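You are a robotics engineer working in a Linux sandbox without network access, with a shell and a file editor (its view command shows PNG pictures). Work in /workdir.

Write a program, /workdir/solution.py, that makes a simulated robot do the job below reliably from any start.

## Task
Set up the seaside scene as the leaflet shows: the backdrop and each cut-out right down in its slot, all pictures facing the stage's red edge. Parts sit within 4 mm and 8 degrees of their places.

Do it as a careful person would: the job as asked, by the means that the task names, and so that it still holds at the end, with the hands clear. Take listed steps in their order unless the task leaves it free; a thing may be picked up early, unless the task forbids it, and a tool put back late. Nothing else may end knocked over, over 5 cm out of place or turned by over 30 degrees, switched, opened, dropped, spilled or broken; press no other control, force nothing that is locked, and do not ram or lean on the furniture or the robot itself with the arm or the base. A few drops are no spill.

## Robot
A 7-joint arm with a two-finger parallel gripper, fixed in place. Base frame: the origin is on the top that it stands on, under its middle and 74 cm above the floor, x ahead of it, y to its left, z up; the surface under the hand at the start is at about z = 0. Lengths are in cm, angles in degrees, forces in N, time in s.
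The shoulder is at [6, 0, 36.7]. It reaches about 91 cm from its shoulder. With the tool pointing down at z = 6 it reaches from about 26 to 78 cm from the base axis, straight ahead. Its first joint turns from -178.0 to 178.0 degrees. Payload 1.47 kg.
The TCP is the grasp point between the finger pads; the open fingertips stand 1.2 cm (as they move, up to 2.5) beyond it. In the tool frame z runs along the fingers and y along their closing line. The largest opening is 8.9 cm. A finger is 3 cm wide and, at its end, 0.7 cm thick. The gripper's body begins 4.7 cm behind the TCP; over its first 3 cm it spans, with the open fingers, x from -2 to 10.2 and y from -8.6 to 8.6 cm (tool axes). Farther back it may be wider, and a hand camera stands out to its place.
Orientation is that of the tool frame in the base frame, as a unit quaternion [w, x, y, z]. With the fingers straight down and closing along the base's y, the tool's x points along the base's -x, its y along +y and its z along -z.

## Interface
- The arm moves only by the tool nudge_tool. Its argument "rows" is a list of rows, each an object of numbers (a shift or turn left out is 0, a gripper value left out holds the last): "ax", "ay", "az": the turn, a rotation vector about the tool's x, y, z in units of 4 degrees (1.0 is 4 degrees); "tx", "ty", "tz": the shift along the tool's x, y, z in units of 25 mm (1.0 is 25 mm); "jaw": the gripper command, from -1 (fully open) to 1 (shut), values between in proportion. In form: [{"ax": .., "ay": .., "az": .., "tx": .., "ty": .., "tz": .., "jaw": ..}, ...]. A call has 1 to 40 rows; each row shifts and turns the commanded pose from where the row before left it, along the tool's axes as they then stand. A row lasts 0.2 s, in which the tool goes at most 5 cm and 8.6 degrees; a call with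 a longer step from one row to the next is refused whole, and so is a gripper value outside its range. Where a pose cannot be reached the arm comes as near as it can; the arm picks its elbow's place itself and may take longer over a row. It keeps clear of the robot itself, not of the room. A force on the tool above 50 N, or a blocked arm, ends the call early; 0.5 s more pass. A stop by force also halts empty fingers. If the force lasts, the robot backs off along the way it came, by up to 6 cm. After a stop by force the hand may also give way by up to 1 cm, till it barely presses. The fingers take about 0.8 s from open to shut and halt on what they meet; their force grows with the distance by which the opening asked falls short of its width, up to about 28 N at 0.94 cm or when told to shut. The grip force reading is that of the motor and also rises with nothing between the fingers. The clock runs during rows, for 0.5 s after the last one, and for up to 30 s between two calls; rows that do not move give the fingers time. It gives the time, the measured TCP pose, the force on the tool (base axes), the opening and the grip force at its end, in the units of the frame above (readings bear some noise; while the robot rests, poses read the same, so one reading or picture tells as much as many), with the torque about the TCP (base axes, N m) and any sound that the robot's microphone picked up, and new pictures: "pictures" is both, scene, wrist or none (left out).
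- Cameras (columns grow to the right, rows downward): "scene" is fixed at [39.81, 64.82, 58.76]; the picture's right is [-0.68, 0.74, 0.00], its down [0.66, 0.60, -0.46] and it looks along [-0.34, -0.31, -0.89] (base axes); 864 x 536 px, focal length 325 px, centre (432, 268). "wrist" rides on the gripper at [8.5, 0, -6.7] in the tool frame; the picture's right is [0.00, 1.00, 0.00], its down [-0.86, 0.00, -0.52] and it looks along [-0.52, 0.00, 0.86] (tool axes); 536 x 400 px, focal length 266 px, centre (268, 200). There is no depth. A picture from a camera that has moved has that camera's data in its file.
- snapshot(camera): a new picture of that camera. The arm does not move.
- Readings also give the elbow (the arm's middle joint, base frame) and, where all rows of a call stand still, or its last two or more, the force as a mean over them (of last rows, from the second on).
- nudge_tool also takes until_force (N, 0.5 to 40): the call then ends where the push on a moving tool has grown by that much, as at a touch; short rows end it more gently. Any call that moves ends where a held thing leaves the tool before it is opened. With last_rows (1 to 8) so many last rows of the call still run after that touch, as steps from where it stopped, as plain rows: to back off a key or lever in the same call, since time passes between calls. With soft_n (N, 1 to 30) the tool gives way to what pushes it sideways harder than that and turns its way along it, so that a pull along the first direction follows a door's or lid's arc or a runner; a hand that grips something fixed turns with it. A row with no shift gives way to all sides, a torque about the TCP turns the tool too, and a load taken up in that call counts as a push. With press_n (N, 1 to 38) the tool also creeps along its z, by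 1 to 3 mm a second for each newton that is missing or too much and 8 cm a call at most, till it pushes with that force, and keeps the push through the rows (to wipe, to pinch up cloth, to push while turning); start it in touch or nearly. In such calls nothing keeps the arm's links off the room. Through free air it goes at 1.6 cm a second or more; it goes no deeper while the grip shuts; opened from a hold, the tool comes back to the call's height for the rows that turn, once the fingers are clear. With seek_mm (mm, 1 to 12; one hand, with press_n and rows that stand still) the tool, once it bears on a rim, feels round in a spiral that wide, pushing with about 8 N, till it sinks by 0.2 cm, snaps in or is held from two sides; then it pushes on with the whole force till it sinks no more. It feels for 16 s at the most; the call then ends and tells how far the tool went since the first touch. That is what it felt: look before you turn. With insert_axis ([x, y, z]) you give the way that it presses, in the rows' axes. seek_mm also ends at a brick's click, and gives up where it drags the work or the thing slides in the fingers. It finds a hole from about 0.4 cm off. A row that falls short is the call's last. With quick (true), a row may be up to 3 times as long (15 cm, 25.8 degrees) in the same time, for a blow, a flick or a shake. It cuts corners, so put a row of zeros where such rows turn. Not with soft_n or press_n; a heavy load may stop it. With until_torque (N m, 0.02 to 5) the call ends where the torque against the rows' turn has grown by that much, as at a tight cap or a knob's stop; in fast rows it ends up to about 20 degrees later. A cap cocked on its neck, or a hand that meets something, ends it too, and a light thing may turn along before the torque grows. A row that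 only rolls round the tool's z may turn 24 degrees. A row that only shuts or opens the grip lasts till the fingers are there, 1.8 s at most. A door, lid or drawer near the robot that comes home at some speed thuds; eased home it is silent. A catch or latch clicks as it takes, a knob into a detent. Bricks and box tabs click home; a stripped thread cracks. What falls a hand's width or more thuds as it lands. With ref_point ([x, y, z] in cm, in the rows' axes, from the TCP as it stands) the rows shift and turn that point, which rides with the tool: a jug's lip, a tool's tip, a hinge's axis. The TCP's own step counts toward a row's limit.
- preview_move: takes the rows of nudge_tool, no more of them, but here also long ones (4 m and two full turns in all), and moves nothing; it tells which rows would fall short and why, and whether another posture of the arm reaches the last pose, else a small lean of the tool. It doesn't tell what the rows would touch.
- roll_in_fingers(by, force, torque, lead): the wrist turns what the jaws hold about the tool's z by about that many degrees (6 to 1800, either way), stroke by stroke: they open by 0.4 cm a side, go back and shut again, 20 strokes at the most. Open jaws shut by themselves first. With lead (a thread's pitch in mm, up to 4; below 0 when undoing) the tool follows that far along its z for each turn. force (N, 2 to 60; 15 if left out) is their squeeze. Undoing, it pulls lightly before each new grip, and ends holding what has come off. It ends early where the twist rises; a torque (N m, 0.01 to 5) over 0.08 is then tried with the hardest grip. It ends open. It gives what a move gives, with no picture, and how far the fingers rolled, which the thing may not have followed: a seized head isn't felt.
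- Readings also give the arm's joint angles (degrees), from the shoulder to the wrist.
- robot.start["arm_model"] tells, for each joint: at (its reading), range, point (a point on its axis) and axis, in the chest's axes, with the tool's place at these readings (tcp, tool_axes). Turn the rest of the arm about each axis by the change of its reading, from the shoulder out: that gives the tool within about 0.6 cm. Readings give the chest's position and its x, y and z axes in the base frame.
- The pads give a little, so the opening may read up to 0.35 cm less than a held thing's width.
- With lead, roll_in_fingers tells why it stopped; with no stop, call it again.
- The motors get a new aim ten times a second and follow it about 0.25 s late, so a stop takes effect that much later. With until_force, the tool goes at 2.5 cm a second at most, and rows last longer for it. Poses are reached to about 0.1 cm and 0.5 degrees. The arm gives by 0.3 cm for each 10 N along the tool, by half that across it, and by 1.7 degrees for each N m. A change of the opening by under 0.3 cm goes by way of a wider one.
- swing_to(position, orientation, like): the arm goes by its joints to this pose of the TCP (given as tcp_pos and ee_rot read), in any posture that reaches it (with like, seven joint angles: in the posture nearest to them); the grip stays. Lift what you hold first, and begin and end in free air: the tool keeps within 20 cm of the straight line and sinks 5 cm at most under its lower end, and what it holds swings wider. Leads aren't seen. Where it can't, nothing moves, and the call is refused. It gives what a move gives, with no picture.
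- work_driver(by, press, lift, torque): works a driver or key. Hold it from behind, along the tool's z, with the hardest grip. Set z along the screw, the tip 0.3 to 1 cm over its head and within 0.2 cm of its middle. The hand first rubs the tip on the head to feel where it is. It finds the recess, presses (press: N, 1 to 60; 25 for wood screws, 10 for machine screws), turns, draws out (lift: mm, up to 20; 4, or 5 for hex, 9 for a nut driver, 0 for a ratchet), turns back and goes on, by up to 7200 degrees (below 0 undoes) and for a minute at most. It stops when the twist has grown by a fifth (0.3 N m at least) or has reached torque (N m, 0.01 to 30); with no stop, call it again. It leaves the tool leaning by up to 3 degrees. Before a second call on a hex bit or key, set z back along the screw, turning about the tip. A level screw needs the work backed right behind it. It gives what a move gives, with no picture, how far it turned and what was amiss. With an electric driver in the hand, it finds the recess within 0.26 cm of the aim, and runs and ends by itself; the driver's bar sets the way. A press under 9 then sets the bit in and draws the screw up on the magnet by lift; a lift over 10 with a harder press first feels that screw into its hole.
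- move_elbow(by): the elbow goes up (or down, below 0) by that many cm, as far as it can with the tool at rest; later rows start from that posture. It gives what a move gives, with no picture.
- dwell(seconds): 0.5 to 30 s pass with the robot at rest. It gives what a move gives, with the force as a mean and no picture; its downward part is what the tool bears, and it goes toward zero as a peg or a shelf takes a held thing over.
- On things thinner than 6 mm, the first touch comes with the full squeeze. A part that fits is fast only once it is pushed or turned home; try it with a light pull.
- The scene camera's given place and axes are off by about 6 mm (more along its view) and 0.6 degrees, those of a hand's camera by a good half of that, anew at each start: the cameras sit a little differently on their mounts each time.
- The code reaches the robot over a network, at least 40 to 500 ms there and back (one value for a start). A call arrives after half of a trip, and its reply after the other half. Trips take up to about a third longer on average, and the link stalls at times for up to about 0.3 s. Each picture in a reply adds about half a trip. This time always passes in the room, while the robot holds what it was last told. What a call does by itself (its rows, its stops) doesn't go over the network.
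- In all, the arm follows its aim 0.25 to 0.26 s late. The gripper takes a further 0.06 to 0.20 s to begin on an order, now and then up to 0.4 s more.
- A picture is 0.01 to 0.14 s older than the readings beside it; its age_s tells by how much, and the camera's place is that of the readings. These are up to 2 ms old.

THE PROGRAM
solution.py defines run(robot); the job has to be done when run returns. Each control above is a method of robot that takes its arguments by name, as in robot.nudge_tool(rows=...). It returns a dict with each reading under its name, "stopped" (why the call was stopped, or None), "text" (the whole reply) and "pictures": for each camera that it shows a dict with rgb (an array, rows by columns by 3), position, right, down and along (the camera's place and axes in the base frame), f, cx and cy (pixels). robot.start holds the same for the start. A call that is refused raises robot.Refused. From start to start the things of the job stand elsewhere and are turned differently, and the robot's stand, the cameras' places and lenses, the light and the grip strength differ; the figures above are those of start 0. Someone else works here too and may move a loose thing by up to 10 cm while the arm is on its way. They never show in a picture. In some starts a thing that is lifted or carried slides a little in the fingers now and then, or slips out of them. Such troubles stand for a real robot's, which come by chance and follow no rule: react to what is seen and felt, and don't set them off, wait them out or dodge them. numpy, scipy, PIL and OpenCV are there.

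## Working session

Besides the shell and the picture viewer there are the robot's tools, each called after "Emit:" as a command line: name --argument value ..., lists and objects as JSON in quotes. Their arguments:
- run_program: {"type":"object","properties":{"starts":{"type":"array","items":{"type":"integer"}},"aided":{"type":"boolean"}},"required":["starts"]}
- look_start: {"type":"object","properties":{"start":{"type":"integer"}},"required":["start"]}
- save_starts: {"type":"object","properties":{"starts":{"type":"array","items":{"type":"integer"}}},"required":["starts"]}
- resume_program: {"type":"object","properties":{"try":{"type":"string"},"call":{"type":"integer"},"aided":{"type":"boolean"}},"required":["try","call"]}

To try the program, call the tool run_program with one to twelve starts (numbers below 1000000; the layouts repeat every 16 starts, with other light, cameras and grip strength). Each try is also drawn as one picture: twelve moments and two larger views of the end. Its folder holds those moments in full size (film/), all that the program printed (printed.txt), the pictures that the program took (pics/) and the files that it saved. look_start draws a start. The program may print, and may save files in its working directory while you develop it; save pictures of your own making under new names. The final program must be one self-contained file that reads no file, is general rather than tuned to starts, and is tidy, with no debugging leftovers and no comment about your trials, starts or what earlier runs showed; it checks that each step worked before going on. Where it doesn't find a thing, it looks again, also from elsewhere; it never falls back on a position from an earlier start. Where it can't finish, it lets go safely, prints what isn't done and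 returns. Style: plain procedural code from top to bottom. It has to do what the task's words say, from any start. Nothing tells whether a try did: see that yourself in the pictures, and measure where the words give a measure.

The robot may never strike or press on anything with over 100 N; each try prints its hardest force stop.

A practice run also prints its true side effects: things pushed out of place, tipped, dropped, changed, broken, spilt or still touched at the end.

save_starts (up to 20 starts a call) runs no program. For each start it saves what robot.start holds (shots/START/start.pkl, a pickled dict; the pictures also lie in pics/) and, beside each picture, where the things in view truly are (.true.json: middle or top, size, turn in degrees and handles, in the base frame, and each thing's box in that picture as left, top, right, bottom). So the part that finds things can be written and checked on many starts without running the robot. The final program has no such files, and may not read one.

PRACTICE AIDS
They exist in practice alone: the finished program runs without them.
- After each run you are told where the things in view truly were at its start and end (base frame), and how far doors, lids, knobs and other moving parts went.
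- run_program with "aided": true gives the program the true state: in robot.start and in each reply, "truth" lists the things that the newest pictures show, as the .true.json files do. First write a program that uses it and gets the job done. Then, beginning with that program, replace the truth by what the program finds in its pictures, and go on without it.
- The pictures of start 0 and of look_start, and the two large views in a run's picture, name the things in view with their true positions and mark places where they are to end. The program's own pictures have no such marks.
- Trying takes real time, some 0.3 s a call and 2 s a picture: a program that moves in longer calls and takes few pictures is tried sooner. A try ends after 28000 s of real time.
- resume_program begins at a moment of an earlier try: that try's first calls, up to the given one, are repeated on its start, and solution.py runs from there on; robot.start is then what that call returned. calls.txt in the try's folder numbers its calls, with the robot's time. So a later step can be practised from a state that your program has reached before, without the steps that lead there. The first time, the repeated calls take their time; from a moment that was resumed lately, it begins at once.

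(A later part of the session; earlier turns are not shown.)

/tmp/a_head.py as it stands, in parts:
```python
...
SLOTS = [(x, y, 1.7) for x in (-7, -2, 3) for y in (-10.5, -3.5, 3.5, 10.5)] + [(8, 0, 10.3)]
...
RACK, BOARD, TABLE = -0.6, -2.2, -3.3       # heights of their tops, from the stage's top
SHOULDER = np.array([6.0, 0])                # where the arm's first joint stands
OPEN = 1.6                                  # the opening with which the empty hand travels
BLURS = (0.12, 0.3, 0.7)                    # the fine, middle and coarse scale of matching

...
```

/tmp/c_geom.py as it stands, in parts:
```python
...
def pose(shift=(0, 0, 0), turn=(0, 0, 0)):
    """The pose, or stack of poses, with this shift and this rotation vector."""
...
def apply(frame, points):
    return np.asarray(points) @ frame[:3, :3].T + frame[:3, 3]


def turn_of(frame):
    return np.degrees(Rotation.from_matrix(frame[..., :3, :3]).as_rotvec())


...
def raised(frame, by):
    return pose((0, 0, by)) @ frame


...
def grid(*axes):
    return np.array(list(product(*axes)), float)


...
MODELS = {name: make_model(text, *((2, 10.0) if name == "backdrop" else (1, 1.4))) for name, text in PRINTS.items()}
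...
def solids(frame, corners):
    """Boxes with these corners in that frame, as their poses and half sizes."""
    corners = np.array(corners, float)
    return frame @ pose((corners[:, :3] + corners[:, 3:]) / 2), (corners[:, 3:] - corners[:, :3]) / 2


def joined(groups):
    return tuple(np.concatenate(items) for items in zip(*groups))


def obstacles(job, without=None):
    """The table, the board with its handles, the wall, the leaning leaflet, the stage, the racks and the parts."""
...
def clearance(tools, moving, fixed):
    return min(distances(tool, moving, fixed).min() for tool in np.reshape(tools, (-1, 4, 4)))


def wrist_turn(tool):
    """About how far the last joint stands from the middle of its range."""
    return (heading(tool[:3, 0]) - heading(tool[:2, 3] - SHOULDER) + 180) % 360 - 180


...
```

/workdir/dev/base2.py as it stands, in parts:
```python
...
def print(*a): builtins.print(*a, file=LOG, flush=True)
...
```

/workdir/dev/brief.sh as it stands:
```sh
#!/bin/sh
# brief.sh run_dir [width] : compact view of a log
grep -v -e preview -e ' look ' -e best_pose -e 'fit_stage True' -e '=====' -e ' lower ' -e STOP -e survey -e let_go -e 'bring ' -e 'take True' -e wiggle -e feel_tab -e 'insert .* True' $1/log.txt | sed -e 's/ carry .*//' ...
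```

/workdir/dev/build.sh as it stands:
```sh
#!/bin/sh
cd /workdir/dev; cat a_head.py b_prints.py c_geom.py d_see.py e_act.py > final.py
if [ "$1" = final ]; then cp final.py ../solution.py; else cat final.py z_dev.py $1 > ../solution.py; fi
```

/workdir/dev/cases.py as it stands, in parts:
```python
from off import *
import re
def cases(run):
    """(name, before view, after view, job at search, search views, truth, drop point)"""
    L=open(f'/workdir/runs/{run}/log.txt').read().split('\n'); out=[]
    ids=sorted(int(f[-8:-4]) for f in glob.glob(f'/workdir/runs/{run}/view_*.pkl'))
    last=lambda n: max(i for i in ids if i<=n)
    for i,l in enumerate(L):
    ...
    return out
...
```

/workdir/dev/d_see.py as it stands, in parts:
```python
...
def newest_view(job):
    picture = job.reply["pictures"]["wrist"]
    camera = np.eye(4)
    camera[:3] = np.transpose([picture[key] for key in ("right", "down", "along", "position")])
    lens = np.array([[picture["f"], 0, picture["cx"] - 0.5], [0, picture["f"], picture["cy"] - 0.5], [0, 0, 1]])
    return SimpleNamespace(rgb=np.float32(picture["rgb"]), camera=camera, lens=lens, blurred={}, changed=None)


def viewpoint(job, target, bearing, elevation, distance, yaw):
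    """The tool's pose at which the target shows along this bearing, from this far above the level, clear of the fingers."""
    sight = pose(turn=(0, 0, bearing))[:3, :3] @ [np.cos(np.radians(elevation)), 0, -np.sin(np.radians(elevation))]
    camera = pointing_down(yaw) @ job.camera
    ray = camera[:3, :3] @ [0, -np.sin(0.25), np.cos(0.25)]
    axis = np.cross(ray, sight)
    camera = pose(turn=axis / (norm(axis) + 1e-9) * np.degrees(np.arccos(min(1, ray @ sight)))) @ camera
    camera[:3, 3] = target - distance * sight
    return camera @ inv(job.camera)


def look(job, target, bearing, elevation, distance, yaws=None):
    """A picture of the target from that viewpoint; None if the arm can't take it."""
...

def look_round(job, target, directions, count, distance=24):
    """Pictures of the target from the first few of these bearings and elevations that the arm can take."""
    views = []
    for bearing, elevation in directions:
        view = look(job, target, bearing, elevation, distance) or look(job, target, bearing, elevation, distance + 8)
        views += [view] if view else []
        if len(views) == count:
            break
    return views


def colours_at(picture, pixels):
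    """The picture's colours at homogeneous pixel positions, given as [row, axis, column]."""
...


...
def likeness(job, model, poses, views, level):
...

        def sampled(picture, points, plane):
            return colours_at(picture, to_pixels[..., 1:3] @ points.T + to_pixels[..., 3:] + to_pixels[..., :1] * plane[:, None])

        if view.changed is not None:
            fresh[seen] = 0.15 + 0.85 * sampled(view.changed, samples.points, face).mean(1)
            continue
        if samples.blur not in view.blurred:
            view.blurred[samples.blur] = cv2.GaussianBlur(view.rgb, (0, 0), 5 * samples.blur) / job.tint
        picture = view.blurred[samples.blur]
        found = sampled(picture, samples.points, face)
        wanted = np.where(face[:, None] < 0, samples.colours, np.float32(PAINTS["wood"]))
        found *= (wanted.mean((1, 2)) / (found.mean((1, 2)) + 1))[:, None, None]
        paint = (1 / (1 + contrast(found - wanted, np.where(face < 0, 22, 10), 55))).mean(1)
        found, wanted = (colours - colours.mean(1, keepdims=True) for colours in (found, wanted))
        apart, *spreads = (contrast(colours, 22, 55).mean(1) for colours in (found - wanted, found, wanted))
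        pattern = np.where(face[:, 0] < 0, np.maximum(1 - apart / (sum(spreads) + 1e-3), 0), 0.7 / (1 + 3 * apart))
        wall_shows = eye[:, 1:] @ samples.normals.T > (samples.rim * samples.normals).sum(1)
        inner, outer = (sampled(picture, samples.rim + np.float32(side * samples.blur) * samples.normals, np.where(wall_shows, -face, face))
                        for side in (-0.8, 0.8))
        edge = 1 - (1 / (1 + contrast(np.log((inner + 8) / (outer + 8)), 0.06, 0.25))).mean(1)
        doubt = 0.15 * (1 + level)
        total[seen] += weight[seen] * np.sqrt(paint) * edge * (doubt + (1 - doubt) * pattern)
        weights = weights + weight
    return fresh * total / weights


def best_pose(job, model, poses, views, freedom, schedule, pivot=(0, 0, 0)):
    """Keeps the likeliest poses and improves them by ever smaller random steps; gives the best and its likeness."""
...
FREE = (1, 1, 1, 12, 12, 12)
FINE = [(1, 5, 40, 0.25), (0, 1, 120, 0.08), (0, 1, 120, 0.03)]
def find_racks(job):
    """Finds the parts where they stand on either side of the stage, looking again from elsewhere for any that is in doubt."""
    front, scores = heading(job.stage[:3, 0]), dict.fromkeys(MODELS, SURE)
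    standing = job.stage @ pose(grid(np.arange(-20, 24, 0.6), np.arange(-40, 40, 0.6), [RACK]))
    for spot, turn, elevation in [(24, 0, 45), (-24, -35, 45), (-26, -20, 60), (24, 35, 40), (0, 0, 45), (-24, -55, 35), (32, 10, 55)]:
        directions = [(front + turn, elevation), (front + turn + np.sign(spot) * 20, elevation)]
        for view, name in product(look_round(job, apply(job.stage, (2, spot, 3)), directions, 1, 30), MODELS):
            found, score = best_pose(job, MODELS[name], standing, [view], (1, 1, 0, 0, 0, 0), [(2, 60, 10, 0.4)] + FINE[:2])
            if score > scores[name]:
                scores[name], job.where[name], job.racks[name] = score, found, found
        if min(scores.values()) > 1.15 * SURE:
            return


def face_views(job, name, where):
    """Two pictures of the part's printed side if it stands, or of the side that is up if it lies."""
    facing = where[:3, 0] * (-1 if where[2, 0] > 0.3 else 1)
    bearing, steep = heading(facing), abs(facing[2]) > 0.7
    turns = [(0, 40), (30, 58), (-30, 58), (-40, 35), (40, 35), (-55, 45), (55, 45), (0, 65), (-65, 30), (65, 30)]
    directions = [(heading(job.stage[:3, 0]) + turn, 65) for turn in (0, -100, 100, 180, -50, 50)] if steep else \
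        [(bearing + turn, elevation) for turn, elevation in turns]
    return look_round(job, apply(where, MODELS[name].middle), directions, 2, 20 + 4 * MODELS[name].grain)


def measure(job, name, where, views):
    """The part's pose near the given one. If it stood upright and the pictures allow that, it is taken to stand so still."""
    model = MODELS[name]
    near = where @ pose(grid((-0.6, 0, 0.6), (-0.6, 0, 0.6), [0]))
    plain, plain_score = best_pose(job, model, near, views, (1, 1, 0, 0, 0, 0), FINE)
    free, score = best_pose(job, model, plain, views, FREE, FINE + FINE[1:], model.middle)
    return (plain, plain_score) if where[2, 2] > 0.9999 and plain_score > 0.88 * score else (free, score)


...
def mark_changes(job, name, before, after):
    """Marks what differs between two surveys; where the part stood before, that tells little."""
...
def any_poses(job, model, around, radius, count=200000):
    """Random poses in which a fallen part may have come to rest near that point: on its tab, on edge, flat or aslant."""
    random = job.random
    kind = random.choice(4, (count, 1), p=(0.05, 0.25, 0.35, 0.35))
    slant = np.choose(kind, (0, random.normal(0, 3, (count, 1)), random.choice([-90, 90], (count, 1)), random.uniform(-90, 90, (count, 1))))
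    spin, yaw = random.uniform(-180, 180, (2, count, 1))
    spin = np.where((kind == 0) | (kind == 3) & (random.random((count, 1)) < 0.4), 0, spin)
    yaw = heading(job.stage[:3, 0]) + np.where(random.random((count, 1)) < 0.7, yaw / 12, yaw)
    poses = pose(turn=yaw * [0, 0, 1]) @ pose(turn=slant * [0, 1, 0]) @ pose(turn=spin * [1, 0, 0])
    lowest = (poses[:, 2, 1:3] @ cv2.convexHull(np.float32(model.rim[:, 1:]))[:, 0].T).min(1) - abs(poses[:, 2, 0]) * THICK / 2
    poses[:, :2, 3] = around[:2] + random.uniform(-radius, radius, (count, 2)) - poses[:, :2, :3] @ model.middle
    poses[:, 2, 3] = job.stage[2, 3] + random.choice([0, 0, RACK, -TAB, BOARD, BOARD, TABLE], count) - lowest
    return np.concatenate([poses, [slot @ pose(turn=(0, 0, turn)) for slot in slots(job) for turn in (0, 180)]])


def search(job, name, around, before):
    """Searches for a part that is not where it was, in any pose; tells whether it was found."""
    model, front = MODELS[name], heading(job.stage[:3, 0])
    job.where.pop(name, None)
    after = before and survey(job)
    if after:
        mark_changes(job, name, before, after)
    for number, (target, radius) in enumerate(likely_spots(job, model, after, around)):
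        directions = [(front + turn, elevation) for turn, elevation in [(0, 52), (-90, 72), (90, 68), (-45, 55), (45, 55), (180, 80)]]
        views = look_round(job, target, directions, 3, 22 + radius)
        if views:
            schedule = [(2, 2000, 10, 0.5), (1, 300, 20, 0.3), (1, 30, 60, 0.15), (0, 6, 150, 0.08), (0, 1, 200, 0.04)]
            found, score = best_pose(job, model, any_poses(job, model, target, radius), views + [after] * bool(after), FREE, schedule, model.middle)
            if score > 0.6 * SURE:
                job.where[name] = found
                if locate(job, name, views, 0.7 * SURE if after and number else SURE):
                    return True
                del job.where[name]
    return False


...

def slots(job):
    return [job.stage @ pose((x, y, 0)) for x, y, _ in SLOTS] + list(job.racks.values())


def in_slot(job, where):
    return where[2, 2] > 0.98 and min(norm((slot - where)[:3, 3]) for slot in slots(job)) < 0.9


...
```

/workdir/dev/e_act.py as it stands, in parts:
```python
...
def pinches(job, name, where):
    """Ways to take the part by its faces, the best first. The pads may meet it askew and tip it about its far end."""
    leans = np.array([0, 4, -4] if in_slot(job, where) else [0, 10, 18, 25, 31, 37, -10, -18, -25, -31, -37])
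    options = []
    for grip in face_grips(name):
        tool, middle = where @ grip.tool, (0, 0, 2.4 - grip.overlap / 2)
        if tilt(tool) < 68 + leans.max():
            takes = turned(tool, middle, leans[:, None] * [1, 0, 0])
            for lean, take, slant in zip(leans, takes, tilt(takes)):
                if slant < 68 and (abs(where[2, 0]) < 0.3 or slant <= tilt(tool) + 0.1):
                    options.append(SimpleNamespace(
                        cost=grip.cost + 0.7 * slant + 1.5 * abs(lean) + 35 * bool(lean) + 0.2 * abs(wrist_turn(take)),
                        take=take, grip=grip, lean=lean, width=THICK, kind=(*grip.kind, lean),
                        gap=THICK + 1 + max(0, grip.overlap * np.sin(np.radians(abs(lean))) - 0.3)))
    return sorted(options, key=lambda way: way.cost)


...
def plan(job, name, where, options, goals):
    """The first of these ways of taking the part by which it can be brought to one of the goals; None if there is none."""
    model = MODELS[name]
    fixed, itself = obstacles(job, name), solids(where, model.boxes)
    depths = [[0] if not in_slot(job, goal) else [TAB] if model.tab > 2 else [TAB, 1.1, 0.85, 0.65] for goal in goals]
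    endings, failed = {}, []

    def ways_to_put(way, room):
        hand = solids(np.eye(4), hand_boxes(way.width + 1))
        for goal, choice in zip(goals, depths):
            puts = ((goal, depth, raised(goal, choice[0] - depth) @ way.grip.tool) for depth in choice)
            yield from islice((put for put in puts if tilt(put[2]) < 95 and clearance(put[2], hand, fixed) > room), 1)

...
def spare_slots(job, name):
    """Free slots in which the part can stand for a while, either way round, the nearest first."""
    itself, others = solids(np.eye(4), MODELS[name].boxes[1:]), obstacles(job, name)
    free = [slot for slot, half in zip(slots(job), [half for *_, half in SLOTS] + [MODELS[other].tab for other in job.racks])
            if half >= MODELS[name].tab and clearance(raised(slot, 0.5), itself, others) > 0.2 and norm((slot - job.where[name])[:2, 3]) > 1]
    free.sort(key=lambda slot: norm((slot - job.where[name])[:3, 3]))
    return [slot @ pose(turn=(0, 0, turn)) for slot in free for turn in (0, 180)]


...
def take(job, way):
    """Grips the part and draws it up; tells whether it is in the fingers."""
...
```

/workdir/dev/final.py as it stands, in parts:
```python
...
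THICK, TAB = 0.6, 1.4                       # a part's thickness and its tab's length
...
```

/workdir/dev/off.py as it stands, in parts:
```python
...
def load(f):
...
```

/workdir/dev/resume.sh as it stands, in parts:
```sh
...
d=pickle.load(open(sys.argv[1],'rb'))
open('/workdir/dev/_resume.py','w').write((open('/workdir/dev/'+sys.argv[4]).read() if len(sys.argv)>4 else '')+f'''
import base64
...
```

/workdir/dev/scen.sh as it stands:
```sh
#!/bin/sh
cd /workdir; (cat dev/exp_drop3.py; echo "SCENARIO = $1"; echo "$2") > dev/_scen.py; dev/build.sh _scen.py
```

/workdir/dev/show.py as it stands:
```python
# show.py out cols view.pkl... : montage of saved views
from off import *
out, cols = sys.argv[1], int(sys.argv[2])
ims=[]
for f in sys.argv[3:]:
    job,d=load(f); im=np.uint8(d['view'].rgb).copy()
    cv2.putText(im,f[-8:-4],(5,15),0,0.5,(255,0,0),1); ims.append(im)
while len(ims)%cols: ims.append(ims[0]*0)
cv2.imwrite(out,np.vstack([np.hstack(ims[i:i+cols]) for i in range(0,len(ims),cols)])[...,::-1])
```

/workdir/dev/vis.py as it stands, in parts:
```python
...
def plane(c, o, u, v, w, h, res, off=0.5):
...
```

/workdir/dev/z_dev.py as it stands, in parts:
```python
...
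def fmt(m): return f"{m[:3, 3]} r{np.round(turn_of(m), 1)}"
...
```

```bash
cd /workdir; cat > dev/sub.py <<'E'
A,C,D,E_,Z=('/workdir/dev/'+n for n in ('a_head.py','c_geom.py','d_see.py','e_act.py','z_dev.py'))
def sub(p, old, new):
    s=open(p).read(); assert s.count(old)==1, (p, old, s.count(old)); open(p,'w').write(s.replace(old,new))
E
cat > /tmp/ed.py <<'E'
from sub import *
sub(A, '''SHOULDER = np.array([6.0, 0])                # where the arm's first joint stands
''', '''SHOULDER = np.array([6.0, 0])               # where the arm's first joint stands
STAND = [(-14, -13, 7, 14, 22, 10), (0, -6, 10, 12, 6, 45)]     # the robot's own plate and column
''')
sub(C, '''def wrist_turn(tool):''', '''def sight_lengths(job, name, eye, rays):
    """How far along each ray from the eye the first known thing stands, leaving out the named part."""
    frames, halves = joined([obstacles(job, name), solids(np.eye(4), STAND)])
    local = inv(frames)[:, :3]
    start, steps = local @ np.append(eye, 1), np.einsum("bij,nj->nbi", local[..., :3], rays) + 1e-9
    one, other = (-halves - start) / steps, (halves - start) / steps
    near, far = np.minimum(one, other).max(-1), np.maximum(one, other).min(-1)
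    return np.where((0 < near) & (near < far), near, 200).min(1)


def wrist_turn(tool):''')
sub(D, 'lens=lens, blurred={}, changed=None)', 'lens=lens, blurred={}, depth=None, changed=None)')
sub(D, '''def viewpoint(job, target''', '''def line_of_sight(bearing, elevation):
    return (pose(turn=(0, 0, bearing)) @ pose(turn=(0, elevation, 0)))[:3, 0]


def viewpoint(job, target''')
sub(D, '''    sight = pose(turn=(0, 0, bearing))[:3, :3] @ [np.cos(np.radians(elevation)), 0, -np.sin(np.radians(elevation))]
''', '''    sight = line_of_sight(bearing, elevation)
''')
sub(D, '''def look_round(job, target, directions, count, distance=24):
    """Pictures of the target from the first few of these bearings and elevations that the arm can take."""
    views = []
    for bearing, elevation in directions:
        view = look(job, target, bearing, elevation, distance) or look(job, target, bearing, elevation, distance + 8)
        views += [view] if view else []
        if len(views) == count:
            break
    return views
''', '''def expected_depth(job, name, view):
    """For each pixel, the depth at which it meets a known thing other than the named part."""
    height, width = view.rgb.shape[:2]
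    camera = view.camera @ job.mount
    pixels = grid(np.arange(1.5, height // 4 * 4, 4), np.arange(1.5, width // 4 * 4, 4), [1])[:, [1, 0, 2]]
    depth = sight_lengths(job, name, camera[:3, 3], pixels @ (camera[:3, :3] @ inv(view.lens)).T)
    return cv2.resize(np.float32(depth).reshape(height // 4, -1), (width, height))


def look_round(job, name, target, directions, count, distance):
    """Pictures of the target from the first few of these bearings and elevations that the arm can take, open views first."""
    def is_blocked(direction):
        sight = line_of_sight(*direction)
        return sight_lengths(job, name, target - (0, 0, 1.5) - distance * sight, [sight])[0] < distance - 3

    views = []
    for direction in sorted(directions, key=is_blocked):
        view = look(job, target, *direction, distance) or look(job, target, *direction, distance + 8)
        if view:
            view.depth = expected_depth(job, name, view)
            views.append(view)
        if len(views) == count:
            break
    return views
''')
sub(D, '''        def sampled(picture, points, plane):
            return colours_at(picture, to_pixels[..., 1:3] @ points.T + to_pixels[..., 3:] + to_pixels[..., :1] * plane[:, None])

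        if view.changed is not None:
            fresh[seen] = 0.15 + 0.85 * sampled(view.changed, samples.points, face).mean(1)
            continue
''', '''        def projected(points, plane):
            return to_pixels[..., 1:3] @ points.T + to_pixels[..., 3:] + to_pixels[..., :1] * plane[:, None]

        pixels = projected(samples.points, face)
        if view.changed is not None:
            fresh[seen] = 0.15 + 0.85 * colours_at(view.changed, pixels).mean(1)
            continue
        if view.depth is not None:
            unhidden = np.clip(4 * (colours_at(view.depth, pixels[..., :40]) - pixels[:, 2, :40]), 0, 1).mean(1)
            weight[seen] *= np.clip(2.2 * unhidden - 0.8, 0, 1)
''')
sub(D, 'found = sampled(picture, samples.points, face)', 'found = colours_at(picture, pixels)')
sub(D, '''        inner, outer = (sampled(picture, samples.rim + np.float32(side * samples.blur) * samples.normals, np.where(wall_shows, -face, face))
                        for side in (-0.8, 0.8))
''', '''        plane, step = np.where(wall_shows, -face, face), np.float32(0.8 * samples.blur) * samples.normals
        inner, outer = (colours_at(picture, projected(rim, plane)) for rim in (samples.rim - step, samples.rim + step))
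''')
sub(D, '''        for view, name in product(look_round(job, apply(job.stage, (2, spot, 3)), directions, 1, 30), MODELS):
            found, score = best_pose(job, MODELS[name], standing, [view], (1, 1, 0, 0, 0, 0), [(2, 60, 10, 0.4)] + FINE[:2])
''', '''        for view, name in product(look_round(job, None, apply(job.stage, (2, spot, 3)), directions, 1, 30), MODELS):
            found, score = best_pose(job, MODELS[name], standing, [view], (1, 1, 0, 0, 0, 0), [(2, 60, 10, 0.4)] + FINE[:2])
''')
sub(D, 'return look_round(job, apply(where, MODELS[name].middle)', 'return look_round(job, name, apply(where, MODELS[name].middle)')
sub(D, 'views = look_round(job, target, directions, 3, 22 + radius)', 'views = look_round(job, name, target, directions, 3, 22 + radius)')
sub(D, '''    """The part's pose near the given one. If it stood upright and the pictures allow that, it is taken to stand so still."""
    model = MODELS[name]
    near = where @ pose(grid((-0.6, 0, 0.6), (-0.6, 0, 0.6), [0]))
    plain, plain_score = best_pose(job, model, near, views, (1, 1, 0, 0, 0, 0), FINE)
    free, score = best_pose(job, model, plain, views, FREE, FINE + FINE[1:], model.middle)
    return (plain, plain_score) if where[2, 2] > 0.9999 and plain_score > 0.88 * score else (free, score)
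''', '''    """The part's pose near the given one. Near a slot it is taken to stand right in it, if the pictures allow that."""
    model, slot = MODELS[name], slot_at(job, where)
    near = (where if slot is None else slot) @ pose(grid((-0.6, 0, 0.6), (-0.6, 0, 0.6), [0]))
    plain, plain_score = best_pose(job, model, near, views, (1, 1, 0, 0, 0, 0), FINE)
    free, score = best_pose(job, model, [plain, where], views, FREE, FINE + FINE[1:], model.middle)
    return (plain, plain_score) if slot is not None and plain_score > 0.88 * score else (free, score)
''')
sub(D, '''def slots(job):
    return [job.stage @ pose((x, y, 0)) for x, y, _ in SLOTS] + list(job.racks.values())


def in_slot(job, where):
    return where[2, 2] > 0.98 and min(norm((slot - where)[:3, 3]) for slot in slots(job)) < 0.9
''', '''def slots(job, least=0):
    """The poses, either way round, of a part that stands in a slot of the stage or of a rack; least is half its tab."""
    found = [job.stage @ pose((x, y, 0)) for x, y, half in SLOTS if half >= least]
    found += [rack for name, rack in job.racks.items() if MODELS[name].tab >= least]
    return np.array([slot @ pose(turn=(0, 0, turn)) for slot in found for turn in (0, 180)])


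def slot_at(job, where):
    """The slot in which a part at that pose stands, more or less; None if there is none."""
    near = (slot for slot in slots(job) if norm((slot - where)[:3, 3]) < 1.3 and norm(turn_of(inv(slot) @ where)) < 15)
    return next(near, None)
''')
sub(D, "np.concatenate([poses, [slot @ pose(turn=(0, 0, turn)) for slot in slots(job) for turn in (0, 180)]])", "np.concatenate([poses, slots(job, model.tab)])")
sub(E_, "[0, 4, -4] if in_slot(job, where) else [0, 10, 18, 25, 31, 37, -10, -18, -25, -31, -37]", "[0, 10, 18, 25, 31, 37, -10, -18, -25, -31, -37] if slot_at(job, where) is None else [0, 4, -4]")
sub(E_, "[0] if not in_slot(job, goal) else", "[0] if slot_at(job, goal) is None else")
sub(E_, '''    free = [slot for slot, half in zip(slots(job), [half for *_, half in SLOTS] + [MODELS[other].tab for other in job.racks])
            if half >= MODELS[name].tab and clearance(raised(slot, 0.5), itself, others) > 0.2 and norm((slot - job.where[name])[:2, 3]) > 1]
    free.sort(key=lambda slot: norm((slot - job.where[name])[:3, 3]))
    return [slot @ pose(turn=(0, 0, turn)) for slot in free for turn in (0, 180)]
''', '''    free = [slot for slot in slots(job, MODELS[name].tab)
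            if clearance(raised(slot, 0.5), itself, others) > 0.2 and norm((slot - job.where[name])[:2, 3]) > 1]
    return sorted(free, key=lambda slot: norm((slot - job.where[name])[:3, 3]))
''')
E
dev/py /tmp/ed.py; grep -n in_slot dev/[a-e]_*.py dev/mc.py dev/z_dev.py; sed -i 's/blurred={}, changed=None/blurred={}, depth=None, changed=None/' dev/off.py; dev/build.sh
cat > /tmp/t.py <<'E'
from off import *
R='runs/022_start35/view_%04d.pkl'
for ids in [(360,380),(432,450),(360,417),(360,549),(542,549)]:
    vs=[]
    for n in ids:
        job,d=load(R%n); t=time.time(); d['view'].depth=expected_depth(job,'sandcastle',d['view']); vs.append(d['view'])
    dt=time.time()-t
    p,s=measure(job,'sandcastle',job.racks['sandcastle'],vs); print(ids,fmt(p),round(s,3),round(dt,2))
E
dev/py /tmp/t.py
```

```text
(360, 380) [19.8  -1.74  2.97] r[16.2  5.6 -6.4] 0.046 0.35
(432, 450) [19.4  -1.88  3.44] r[ 9.1  3.  -1.9] 0.036 0.25
(360, 417) [19.56 -0.89  2.76] r[ 0.   0.  -0.1] 0.283 0.38
(360, 549) [19.75 -1.09  2.64] r[-0.4  5.4 -0.4] 0.258 0.22
(542, 549) [19.75 -1.09  2.64] r[-0.4  5.4 -0.4] 0.258 0.33
```

```bash
cd /workdir; sed -i 's/(0, -6, 10, 12, 6, 45)\]     #/(2, -4, 10, 10, 4, 45)]     #/' dev/a_head.py; dev/build.sh; dev/py /tmp/t.py
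cat > /tmp/t2.py <<'E'
from off import *
R='runs/022_start35/view_%04d.pkl'
ims=[]
for n in (360,549,542):
    job,d=load(R%n); v=d['view']; z=expected_depth(job,'sandcastle',v); im=np.uint8(v.rgb).copy()
    e=cv2.Canny(np.uint8(np.clip(z*6,0,255)),10,20)>0; im[e]=(255,0,0); ims.append(im)
cv2.imwrite('/tmp/a.png',np.hstack(ims)[...,::-1])
E
dev/py /tmp/t2.py
```

```text
(360, 380) [19.6  -0.88  2.76] r[ 0.   0.  -0.1] 0.248 0.28
(432, 450) [19.61 -0.86  2.76] r[ 0.   0.  -0.1] 0.26 0.25
(360, 417) [19.57 -0.88  2.76] r[ 0.   0.  -0.1] 0.299 0.31
(360, 549) [19.65 -0.82  2.76] r[ 0.   0.  -0.1] 0.206 0.38
(542, 549) [19.75 -1.09  2.64] r[-0.4  5.4 -0.4] 0.258 0.26
```

View /tmp/a.png

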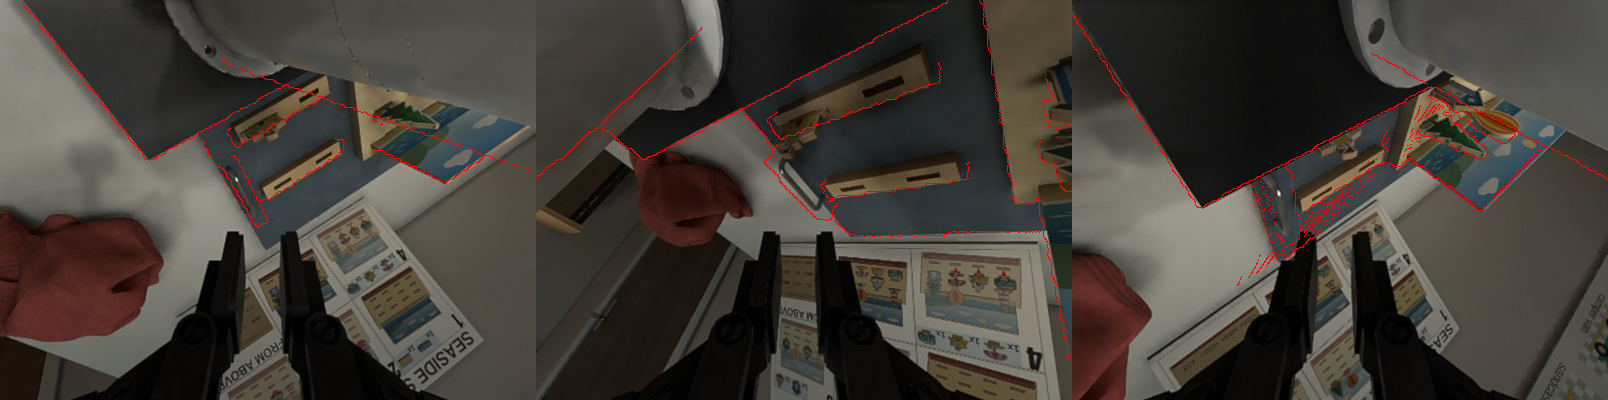

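```bash
cd /workdir; cat > dev/ev_search.py <<'E'
from cases import *
import itertools
def truth(d,name): return next(t for n,t in d['truth'].items() if name in n)
runs=sys.argv[1:]
for run in runs:
    seen=set()
    for c in cases(run):
        if c.name in seen or len(c.views)<3: continue
        seen.add(c.name)
        job,d=view(run,c.views[0]); T=truth(view(run,c.views[2])[1],c.name); model=MODELS[c.name]
        job.where.pop(c.name,None)
        before,after=view(run,c.before)[1]['view'],view(run,c.after)[1]['view']
        mark_changes(job,c.name,before,after)
        vs=[view(run,n)[1]['view'] for n in c.views[:3]]
        target=np.array(T['centre'])+[1,-1,0]
        out=[]
        for use in (0,1):
            for v in vs: v.depth=expected_depth(job,c.name,v) if use else None
            t=time.time(); job.random=np.random.default_rng(1)
            schedule = [(2, 2000, 10, 0.5), (1, 300, 20, 0.3), (1, 30, 60, 0.15), (0, 6, 150, 0.08), (0, 1, 200, 0.04)]
            f,s=best_pose(job,model,any_poses(job,model,target,2+0.7*model.height),vs+[after],FREE,schedule,model.middle)
            m=apply(f,(0,0,(model.height-TAB)/2)); out.append(f"{s:.3f} err {norm(m-T['centre']):.1f} tilt {np.degrees(np.arccos(f[2,2])):.0f} {time.time()-t:.0f}s")
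        print(run,c.name,T['centre'],T['tilt'],'|',' | '.join(out),flush=True)
E
timeout 570 dev/py dev/ev_search.py 021_start2 020_start5 019_start0 019_start5
```

```text
019_start0 backdrop [33.7, 49.0, 8.3] 6 | 0.239 err 0.9 tilt 8 6s | 0.242 err 0.8 tilt 9 5s
019_start0 pine tree [26.1, 52.7, 5.2] 107 | 0.178 err 3.1 tilt 105 6s | 0.159 err 1.2 tilt 106 6s
019_start0 balloon [28.0, 65.8, 5.2] 85 | 0.216 err 0.4 tilt 86 7s | 0.217 err 0.6 tilt 85 6s
019_start0 sailing boat [22.0, 16.8, 3.5] 109 | 0.175 err 1.4 tilt 109 8s | 0.165 err 0.1 tilt 108 9s
019_start0 sandcastle [17.0, 42.8, 6.2] 0 | 0.368 err 0.1 tilt 0 9s | 0.368 err 0.1 tilt 1 8s
019_start0 camper van [16.5, 52.7, 6.2] 43 | 0.406 err 0.1 tilt 43 8s | 0.404 err 0.1 tilt 43 8s
019_start5 backdrop [39.7, 44.5, 8.3] 0 | 0.471 err 0.2 tilt 1 8s | 0.471 err 0.2 tilt 2 8s
019_start5 pine tree [31.1, 35.6, 8.4] 0 | 0.419 err 0.3 tilt 1 7s | 0.420 err 0.2 tilt 1 9s
019_start5 balloon [31.7, 32.4, 3.6] 90 | 0.542 err 0.1 tilt 92 12s | 0.542 err 0.1 tilt 92 11s
019_start5 camper van [21.5, 43.2, 6.2] 43 | 0.387 err 0.2 tilt 45 8s | 0.386 err 0.2 tilt 45 8s
```

```bash
cd /workdir; dev/scen.sh "{'backdrop': ('move', None)}"
```

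```text
(no output)
```

Emit:
run_program --starts '[2,3,4,5]' --aided true

```text
start 2: the program ran to its end; ended at 197 s after 126 calls; force stops 0; side effects: none; picture: runs/023_start2/film.png
truly, at the start (base frame, cm): seaside backdrop middle [39.0, 61.0, 8.5], turned -90.0 degrees; lighthouse cut-out middle [29.5, 14.0, 6.8], turned -90.0 degrees; balloon cut-out middle [27.5, 64.5, 6.7], turned -90.0 degrees; pine tree cut-out middle [27.5, 72.0, 6.4], turned -90.0 degrees; sailing boat cut-out middle [29.5, 21.6, 5.5], turned -90.0 degrees; beach hut cut-out middle [19.5, 21.5, 5.0], turned -90.0 degrees; camper van cut-out middle [18.5, 64.5, 4.1], turned -90.0 degrees; sandcastle cut-out middle [19.5, 14.0, 4.2], turned -90.0 degrees; parasol cut-out middle [18.5, 72.0, 4.7], turned -90.0 degrees; slotted stage middle [24.0, 43.0, 2.2], turned -90.0 degrees
truly, at the end (base frame, cm): seaside backdrop middle [32.0, 43.1, 9.1], turned -90.0 degrees; lighthouse cut-out middle [29.5, 14.0, 6.8], turned -90.0 degrees; balloon cut-out middle [27.1, 64.5, 6.7], turned -90.0 degrees; pine tree cut-out middle [27.5, 72.0, 6.4], turned -90.0 degrees; sailing boat cut-out middle [29.5, 21.6, 5.5], turned -90.0 degrees; camper van cut-out middle [18.5, 64.5, 4.1], turned -90.0 degrees; sandcastle cut-out middle [19.5, 14.0, 4.2], turned -90.0 degrees; parasol cut-out middle [18.5, 72.0, 4.7], turned -90.0 degrees; slotted stage middle [24.0, 43.0, 2.2], turned -90.0 degrees; cut-out board middle [27.5, 43.0, 2.1], turned -90.0 degrees
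Not done: pine tree, balloon, lighthouse, beach hut, sailing boat, sandcastle, parasol, camper van

start 3: the program ran to its end; ended at 167 s after 119 calls; force stops 0; side effects: none; picture: runs/023_start3/film.png
truly, at the start (base frame, cm): seaside backdrop middle [39.0, 46.0, 8.5], turned -90.0 degrees; lighthouse cut-out middle [29.5, -1.0, 6.8], turned -90.0 degrees; balloon cut-out middle [27.5, 49.5, 6.7], turned -90.0 degrees; pine tree cut-out middle [27.5, 57.0, 6.4], turned -90.0 degrees; sailing boat cut-out middle [29.5, 6.6, 5.5], turned -90.0 degrees; beach hut cut-out middle [19.5, 6.5, 5.0], turned -90.0 degrees; camper van cut-out middle [18.5, 49.5, 4.1], turned -90.0 degrees; sandcastle cut-out middle [19.5, -1.0, 4.2], turned -90.0 degrees; parasol cut-out middle [18.5, 57.0, 4.7], turned -90.0 degrees; slotted stage middle [24.0, 28.0, 2.2], turned -90.0 degrees; cut-out board middle [27.5, 28.0, 2.1], turned -90.0 degrees
truly, at the end (base frame, cm): seaside backdrop middle [32.0, 28.1, 9.1], turned -90.0 degrees; lighthouse cut-out middle [29.5, -1.0, 6.8], turned -90.0 degrees; balloon cut-out middle [27.5, 49.5, 6.7], turned -90.0 degrees; pine tree cut-out middle [27.5, 57.0, 6.4], turned -90.0 degrees; sailing boat cut-out middle [29.5, 6.6, 5.5], turned -90.0 degrees; beach hut cut-out middle [19.5, 6.5, 5.0], turned -90.0 degrees; camper van cut-out middle [18.5, 49.5, 4.1], turned -90.0 degrees; sandcastle cut-out middle [19.5, -1.0, 4.2], turned -90.0 degrees; parasol cut-out middle [18.5, 57.0, 4.7], turned -90.0 degrees; slotted stage middle [24.0, 28.0, 2.2], turned -90.0 degrees; cut-out board middle [27.5, 28.0, 2.1], turned -90.0 degrees; seaside scene leaflet middle [54.6, -6.7, 13.3], turned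 -91.0 degrees
Not done: pine tree, balloon, lighthouse, beach hut, sailing boat, sandcastle, parasol, camper van

start 4: the program ran to its end; ended at 467 s after 348 calls; force stops 0; side effects: none; picture: runs/023_start4/film.png
truly, at the start (base frame, cm): seaside backdrop middle [39.0, 61.0, 8.5], turned -90.0 degrees; lighthouse cut-out middle [29.5, 14.0, 6.8], turned -90.0 degrees; balloon cut-out middle [27.5, 64.5, 6.7], turned -90.0 degrees; pine tree cut-out middle [27.5, 72.0, 6.4], turned -90.0 degrees; sailing boat cut-out middle [29.5, 21.6, 5.5], turned -90.0 degrees; beach hut cut-out middle [19.5, 21.5, 5.0], turned -90.0 degrees; camper van cut-out middle [18.5, 64.5, 4.1], turned -90.0 degrees; sandcastle cut-out middle [19.5, 14.0, 4.2], turned -90.0 degrees; parasol cut-out middle [18.5, 72.0, 4.7], turned -90.0 degrees; seaside scene leaflet middle [54.5, 3.3, 13.3], turned -91.0 degrees; slotted stage middle [24.0, 43.0, 2.2], turned -90.0 degrees; cut-out board middle [27.5, 43.0, 2.1], turned -90.0 degrees
truly, at the end (base frame, cm): seaside backdrop middle [38.4, 61.1, 8.5], turned -90.0 degrees; balloon cut-out middle [27.5, 64.5, 6.7], turned -90.0 degrees; pine tree cut-out middle [27.5, 72.0, 6.4], turned -90.0 degrees; beach hut cut-out middle [19.5, 21.5, 5.0], turned -90.0 degrees; camper van cut-out middle [18.5, 64.5, 4.1], turned -90.0 degrees; sandcastle cut-out middle [19.5, 14.0, 4.2], turned -90.0 degrees; parasol cut-out middle [18.5, 72.0, 4.7], turned -90.0 degrees; cut-out board middle [27.5, 43.0, 2.1], turned -90.0 degrees; slotted stage middle [24.0, 43.0, 2.2], turned -90.0 degrees
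Not done: backdrop, pine tree, balloon, lighthouse, beach hut, sailing boat, sandcastle, parasol, camper van

start 5: the program ran to its end; ended at 375 s after 224 calls; force stops 0; side effects: none; picture: runs/023_start5/film.png
truly, at the start (base frame, cm): seaside backdrop middle [44.0, 56.0, 8.5], turned -90.0 degrees; lighthouse cut-out middle [34.5, 9.0, 6.8], turned -90.0 degrees; balloon cut-out middle [32.5, 59.5, 6.7], turned -90.0 degrees; pine tree cut-out middle [32.5, 67.0, 6.4], turned -90.0 degrees; sailing boat cut-out middle [34.5, 16.6, 5.5], turned -90.0 degrees; beach hut cut-out middle [24.5, 16.5, 5.0], turned -90.0 degrees; camper van cut-out middle [23.5, 59.5, 4.1], turned -90.0 degrees; sandcastle cut-out middle [24.5, 9.0, 4.2], turned -90.0 degrees; parasol cut-out middle [23.5, 67.0, 4.7], turned -90.0 degrees; slotted stage middle [29.0, 38.0, 2.2], turned -90.0 degrees; cut-out board middle [32.5, 38.0, 2.1], turned -90.0 degrees; seaside scene leaflet middle [58.5, 2.3, 13.3], turned -90.0 degrees
truly, at the end (base frame, cm): seaside backdrop middle [37.0, 50.7, 6.1], turned -92.0 degrees; lighthouse cut-out middle [34.5, 9.0, 6.8], turned -90.0 degrees; balloon cut-out middle [31.9, 59.5, 6.7], turned -90.0 degrees; pine tree cut-out middle [32.5, 67.0, 6.4], turned -90.0 degrees; sailing boat cut-out middle [34.5, 16.6, 5.5], turned -90.0 degrees; beach hut cut-out middle [24.5, 16.5, 5.0], turned -90.0 degrees; camper van cut-out middle [23.5, 59.5, 4.1], turned -90.0 degrees; sandcastle cut-out middle [24.5, 9.0, 4.2], turned -90.0 degrees; parasol cut-out middle [23.5, 67.0, 4.7], turned -90.0 degrees; slotted stage middle [29.0, 38.0, 2.2], turned -90.0 degrees; cut-out board middle [32.5, 38.0, 2.1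], turned -90.0 degrees
Not done: backdrop, pine tree, balloon, lighthouse, beach hut, sailing boat, sandcastle, parasol, camper van
```

```bash
cd /workdir; for s in 4 5; do echo "--- $s"; dev/brief.sh runs/023_start$s 210 | sed -e 's/backdrop //' | head -60; done
```

```text
--- 4
[43 t65 12s] locate True [40.82 60.32 9.08] [15.61 18.78 -0.6 ] | true [39.0, 61.0, 8.5] y-90.0 t0 f1.3
[46 t70 0s] fit_stage False [25.2 41.56 3.88] r[0 0 -0.1] | true [24.0, 43.0, 2.2] y-
[49 t73 0s] fit_stage False [25.2 41.56 3.88] r[0 0 -0.1] | true [24.0, 43.0, 2.2] y-
[49 t73 0s] fit_stage False [25.2 41.56 3.88] r[0 0 -0.1] | true [24.0, 43.0, 2.2] y-
[52 t77 0s] fit_stage False [25.2 41.56 3.88] r[0 0 -0.1] | true [24.0, 43.0, 2.2] y-
[52 t77 0s] fit_stage False [25.2 41.56 3.88] r[0 0 -0.1] | true [24.0, 43.0, 2.2] y-
[57 t81 1s] plan 1 goals grip [ 0 0 11.8] kind [ 0 -90 0] w 0.6 t0 depth 1.4 goal [8. 0 0.]
[62 t92 8s] take False gap 1.62 | true [38.9, 61.0, 8.5] y-90.0 t0 f1.3
[74 t107 10s] locate True [40.12 60.58 9.74] [15.88 19.02 0.07] r[-0.1 -3.5 -0.1] | true [38.6, 61.0, 8.5] y-90.0 t3 f1.3
[77 t112 0s] fit_stage False [24.59 41.55 3.88] | true [24.0, 43.0, 2.2] y-
[80 t115 0s] fit_stage False [24.59 41.55 3.88] | true [24.0, 43.0, 2.2] y-
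[80 t115 0s] fit_stage False [24.59 41.55 3.88] | true [24.0, 43.0, 2.2] y-
[83 t118 0s] fit_stage False [24.59 41.55 3.88] | true [24.0, 43.0, 2.2] y-
[83 t118 0s] fit_stage False [24.59 41.55 3.88] | true [24.0, 43.0, 2.2] y-
[88 t123 1s] plan 1 goals grip [ 0 0 11.8] kind [ 0 -90 0] w 0.6 t3 depth 1.4 goal [8. 0 0.]
[93 t133 8s] take False gap 1.56 | true [38.6, 61.0, 8.5] y-90.0 t3 f1.3
[105 t148 9s] locate True [40.12 60.58 9.46] [16.15 18.99 -0.18] r[-0.3 -6.4 -0.2] | true [38.6, 61.0, 8.5] y-90.0 t3 f1.3
[108 t153 0s] fit_stage False [24.59 41.58 3.88] r[0 0 -0.1] | true [24.0, 43.0, 2.2] y-
[111 t155 0s] fit_stage False [24.59 41.58 3.88] r[0 0 -0.1] | true [24.0, 43.0, 2.2] y-
[111 t155 0s] fit_stage False [24.59 41.58 3.88] r[0 0 -0.1] | true [24.0, 43.0, 2.2] y-
[114 t159 0s] fit_stage False [24.59 41.58 3.88] r[0 0 -0.1] | true [24.0, 43.0, 2.2] y-
[114 t159 0s] fit_stage False [24.59 41.58 3.88] r[0 0 -0.1] | true [24.0, 43.0, 2.2] y-
[119 t164 1s] plan 1 goals grip [ 0 0 11.8] kind [ 0 -90 0] w 0.6 t6 depth 1.4 goal [ 8. 0 0.]
[124 t173 7s] take False gap 1.61 | true [38.6, 61.1, 8.5] y-90.0 t4 f1.3
[136 t188 9s] locate True [40.15 60.52 9.27] [16.1 19.06 -0.38] r[ 0.6 -5.3 0.4] | true [38.5, 61.1, 8.5] y-90.0 t5 f1.3
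[139 t193 0s] fit_stage False [24.58 41.53 3.88] | true [24.0, 43.0, 2.2] y-
[142 t196 0s] fit_stage False [24.58 41.53 3.88] | true [24.0, 43.0, 2.2] y-
[142 t196 0s] fit_stage False [24.58 41.53 3.88] | true [24.0, 43.0, 2.2] y-
[145 t200 0s] fit_stage False [24.58 41.53 3.88] | true [24.0, 43.0, 2.2] y-
[145 t200 0s] fit_stage False [24.58 41.53 3.88] | true [24.0, 43.0, 2.2] y-
[150 t204 1s] plan 1 goals grip [ 0 0 11.8] kind [ 0 -90 0] w 0.6 t5 depth 1.4 goal [ 8. 0 0.]
[155 t214 8s] take False gap 1.63 | true [38.4, 61.1, 8.5] y-90.0 t5 f1.3
[167 t228 9s] locate True [40.13 60.56 9.23] [16.08 19.09 -0.42] r[ 0.4 -5.6 0.4] | true [38.4, 61.1, 8.5] y-90.0 t5 f1.3
[170 t233 0s] fit_stage False [24.59 41.54 3.88] r[0 0 -0.1] | true [24.0, 43.0, 2.2] y-
[173 t236 0s] fit_stage False [24.59 41.54 3.88] r[0 0 -0.1] | true [24.0, 43.0, 2.2] y-
[173 t236 0s] fit_stage False [24.59 41.54 3.88] r[0 0 -0.1] | true [24.0, 43.0, 2.2] y-
[176 t240 0s] fit_stage False [24.59 41.54 3.88] r[0 0 -0.1] | true [24.0, 43.0, 2.2] y-
[176 t240 0s] fit_stage False [24.59 41.54 3.88] r[0 0 -0.1] | true [24.0, 43.0, 2.2] y-
[181 t244 1s] plan 1 goals grip [ 0 0 11.8] kind [ 0 -90 0] w 0.6 t6 depth 1.4 goal [ 8. 0 0.]
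[186 t254 8s] take False gap 1.6 | true [38.4, 61.1, 8.5] y-90.0 t5 f1.3
[198 t269 9s] locate True [40.15 60.53 9.28] [16.07 19.06 -0.37] r[ 0.4 -5.6 0.3] | true [38.4, 61.1, 8.5] y-90.0 t5 f1.3
[201 t274 0s] fit_stage False [24.64 41.52 3.88] | true [24.0, 43.0, 2.2] y-
[204 t278 0s] fit_stage False [24.64 41.52 3.88] | true [24.0, 43.0, 2.2] y-
[204 t278 0s] fit_stage False [24.64 41.52 3.88] | true [24.0, 43.0, 2.2] y-
[207 t282 0s] fit_stage False [24.64 41.52 3.88] | true [24.0, 43.0, 2.2] y-
[207 t282 0s] fit_stage False [24.64 41.52 3.88] | true [24.0, 43.0, 2.2] y-
[212 t286 1s] plan 1 goals grip [ 0 0 11.8] kind [ 0 -90 0] w 0.6 t6 depth 1.4 goal [8. 0 0.]
[217 t296 9s] take False gap 1.59 | true [38.4, 61.1, 8.5] y-90.0 t5 f1.3
[229 t311 9s] locate True [40.13 60.54 9.24] [16.11 19.05 -0.41] r[ 0.4 -5.7 0.3] | true [38.4, 61.1, 8.5] y-90.0 t5 f1.3
[232 t316 0s] fit_stage False [24.59 41.54 3.88] | true [24.0, 43.0, 2.2] y-
[235 t319 0s] fit_stage False [24.59 41.54 3.88] | true [24.0, 43.0, 2.2] y-
[235 t319 0s] fit_stage False [24.59 41.54 3.88] | true [24.0, 43.0, 2.2] y-
[238 t323 0s] fit_stage False [24.59 41.54 3.88] | true [24.0, 43.0, 2.2] y-
[238 t323 0s] fit_stage False [24.59 41.54 3.88] | true [24.0, 43.0, 2.2] y-
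[243 t327 1s] plan 1 goals grip [ 0 0 11.8] kind [ 0 -90 0] w 0.6 t6 depth 1.4 goal [8. 0 0.]
[248 t337 7s] take False gap 1.55 | true [38.4, 61.1, 8.5] y-90.0 t5 f1.3
[260 t352 9s] locate True [40.17 60.54 9.23] [16.18 19.08 -0.41] r[ 0.4 -5.8 0.3] | true [38.4, 61.1, 8.5] y-90.0 t5 f1.3
[263 t356 0s] fit_stage False [24.58 41.5 3.88] | true [24.0, 43.0, 2.2] y-
[266 t359 0s] fit_stage False [24.58 41.5 3.88] | true [24.0, 43.0, 2.2] y-
[266 t359 0s] fit_stage False [24.58 41.5 3.88] | true [24.0, 43.0, 2.2] y-
--- 5
[32 t39 10s] locate True [44.1 55.89 8.59] [14.98 17.93 -0.6 ] | true [44.0, 56.0, 8.5] y-90.0 t0 f1.3
[37 t44 1s] plan 1 goals grip [ 0 0 11.8] kind [ 0 -90 0] w 0.6 t0 depth 1.4 goal [8. 0 0.]
DROP move at [ 8.1 0.61 15.75] gap 0.0
[62 t78 9s] locate False [44.1 55.89 8.59] [14.97 17.93 -0.6 ] | true [37.0, 50.7, 6.1] y-92.0 t47 f1.0
[82 t115 18s] locate False [38.46 44.37 12.06] [10.05 3.12 3.92] r[-33.7 -9.7 -7.3] | true [37.0, 50.7, 6.1] y-92.0 t47 f1.0
[98 t144 17s] locate False [36.71 51.41 3.49] [12.25 13.03 -3.31] r[ -5. -53.7 1.1] | true [37.0, 50.7, 6.1] y-92.0 t47 f1.0
[131 t215 17s] locate False [36.39 50.95 4.37] [11.31 13.17 -3.17] r[ 5.3 -44.1 -7.3] | true [37.0, 50.7, 6.1] y-92.0 t47 f1.0
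[223 t364 402s] search False around [37.26 38.43 21.93] | true [37.0, 50.7, 6.1] y-92.0 t47 f1.0
RESULT False
```

```bash
cd /workdir; grep -v preview runs/023_start4/log.txt | head -24 | sed 's/  */ /g' | cut -c1-180; ls runs/023_start4/view_00[0-3]*; R=runs/023_start4; dev/py dev/show.py /tmp/a.png 3 $(ls $R/view_00[0-3]* | head -6)
```

```text
[5 t5 3s] look [40.71 19.17 3.3 ] b25 e85 d42 tcp [44.36 17.44 36.42]
[5 t5 1s] best_pose stage [ 65.92 -14.87 3. ] r[-116.4 20.6 116.4] 0.052
[10 t17 11s] look [44.84 -3.76 3.3 ] b-5 e85 d42 tcp [47.62 -0.83 36.57]
[10 t17 1s] best_pose stage [ 65.87 -11.37 3. ] r[-127.1 0.3 127.1] 0.034
[16 t29 13s] look [25.68 36.96 3.3 ] b55 e85 d42 tcp [30.38 34.22 36.27]
[16 t29 1s] best_pose stage [14.07 43.02 3. ] r[-0. 90. 0.] 0.355
[19 t33 4s] look [24.07 43.03 3.3 ] b0 e85 d27 tcp [28.63 42.92 21.46]
[19 t33 1s] best_pose stage [14.03 43.01 3. ] r[ 0.1 90. -0.1] 0.342
[22 t37 4s] look [24.03 42.98 3.3 ] b25 e70 d27 tcp [23.83 43.1 22.26]
[25 t41 4s] look [24.03 42.98 3.3 ] b-135 e72 d27 tcp [32.58 42.68 20.18]
[28 t44 4s] look [24.03 42.98 3.3 ] b-100 e68 d27 tcp [22.9 44.3 22.13]
[31 t47 3s] look [24.03 42.98 3.3 ] b-25 e60 d27 tcp [16.06 40.62 20.29]
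[31 t47 0s] fit_stage True [25.2 41.56 3.88] r[-0. 0. -0.1] [1.08 1.25 1.16] r[-0. 0.1 -0.1] | true [24.0, 43.0, 2.2] yaw -
[34 t51 3s] look [27.22 65.56 6.88] b-0 e45 d30 tcp [13.03 59.2 22.44]
[34 t51 0s] best_pose backdrop [40.2 59.56 3.28] r[-0. 0. -0.1] 0.451
[34 t51 0s] best_pose balloon [28.85 63.08 3.28] r[-0. 0. -0.1] 0.446
[34 t51 0s] best_pose pine tree [28.91 70.62 3.28] r[-0. 0. -0.1] 0.388
[34 t51 0s] best_pose camper van [19.77 63.05 3.28] r[-0. 0. -0.1] 0.322
[34 t51 0s] best_pose parasol [19.8 70.59 3.28] r[-0. 0. -0.1] 0.360
[37 t56 6s] look [27.18 17.56 6.88] b-35 e45 d30 tcp [14.08 20.27 24.07]
[37 t56 0s] best_pose lighthouse [30.95 12.19 3.28] r[-0. 0. -0.1] 0.338
[37 t56 0s] best_pose sailing boat [30.94 19.82 3.28] r[-0. 0. -0.1] 0.307
[37 t56 0s] best_pose beach hut [20.71 19.87 3.28] r[-0. 0. -0.1] 0.310
[37 t56 0s] best_pose sandcastle [20.73 12.22 3.28] r[-0. 0. -0.1] 0.211
runs/023_start4/view_0000.pkl
runs/023_start4/view_0005.pkl
runs/023_start4/view_0010.pkl
runs/023_start4/view_0016.pkl
runs/023_start4/view_0019.pkl
runs/023_start4/view_0022.pkl
runs/023_start4/view_0025.pkl
runs/023_start4/view_0028.pkl
runs/023_start4/view_0031.pkl
runs/023_start4/view_0034.pkl
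runs/023_start4/view_0037.pkl
```

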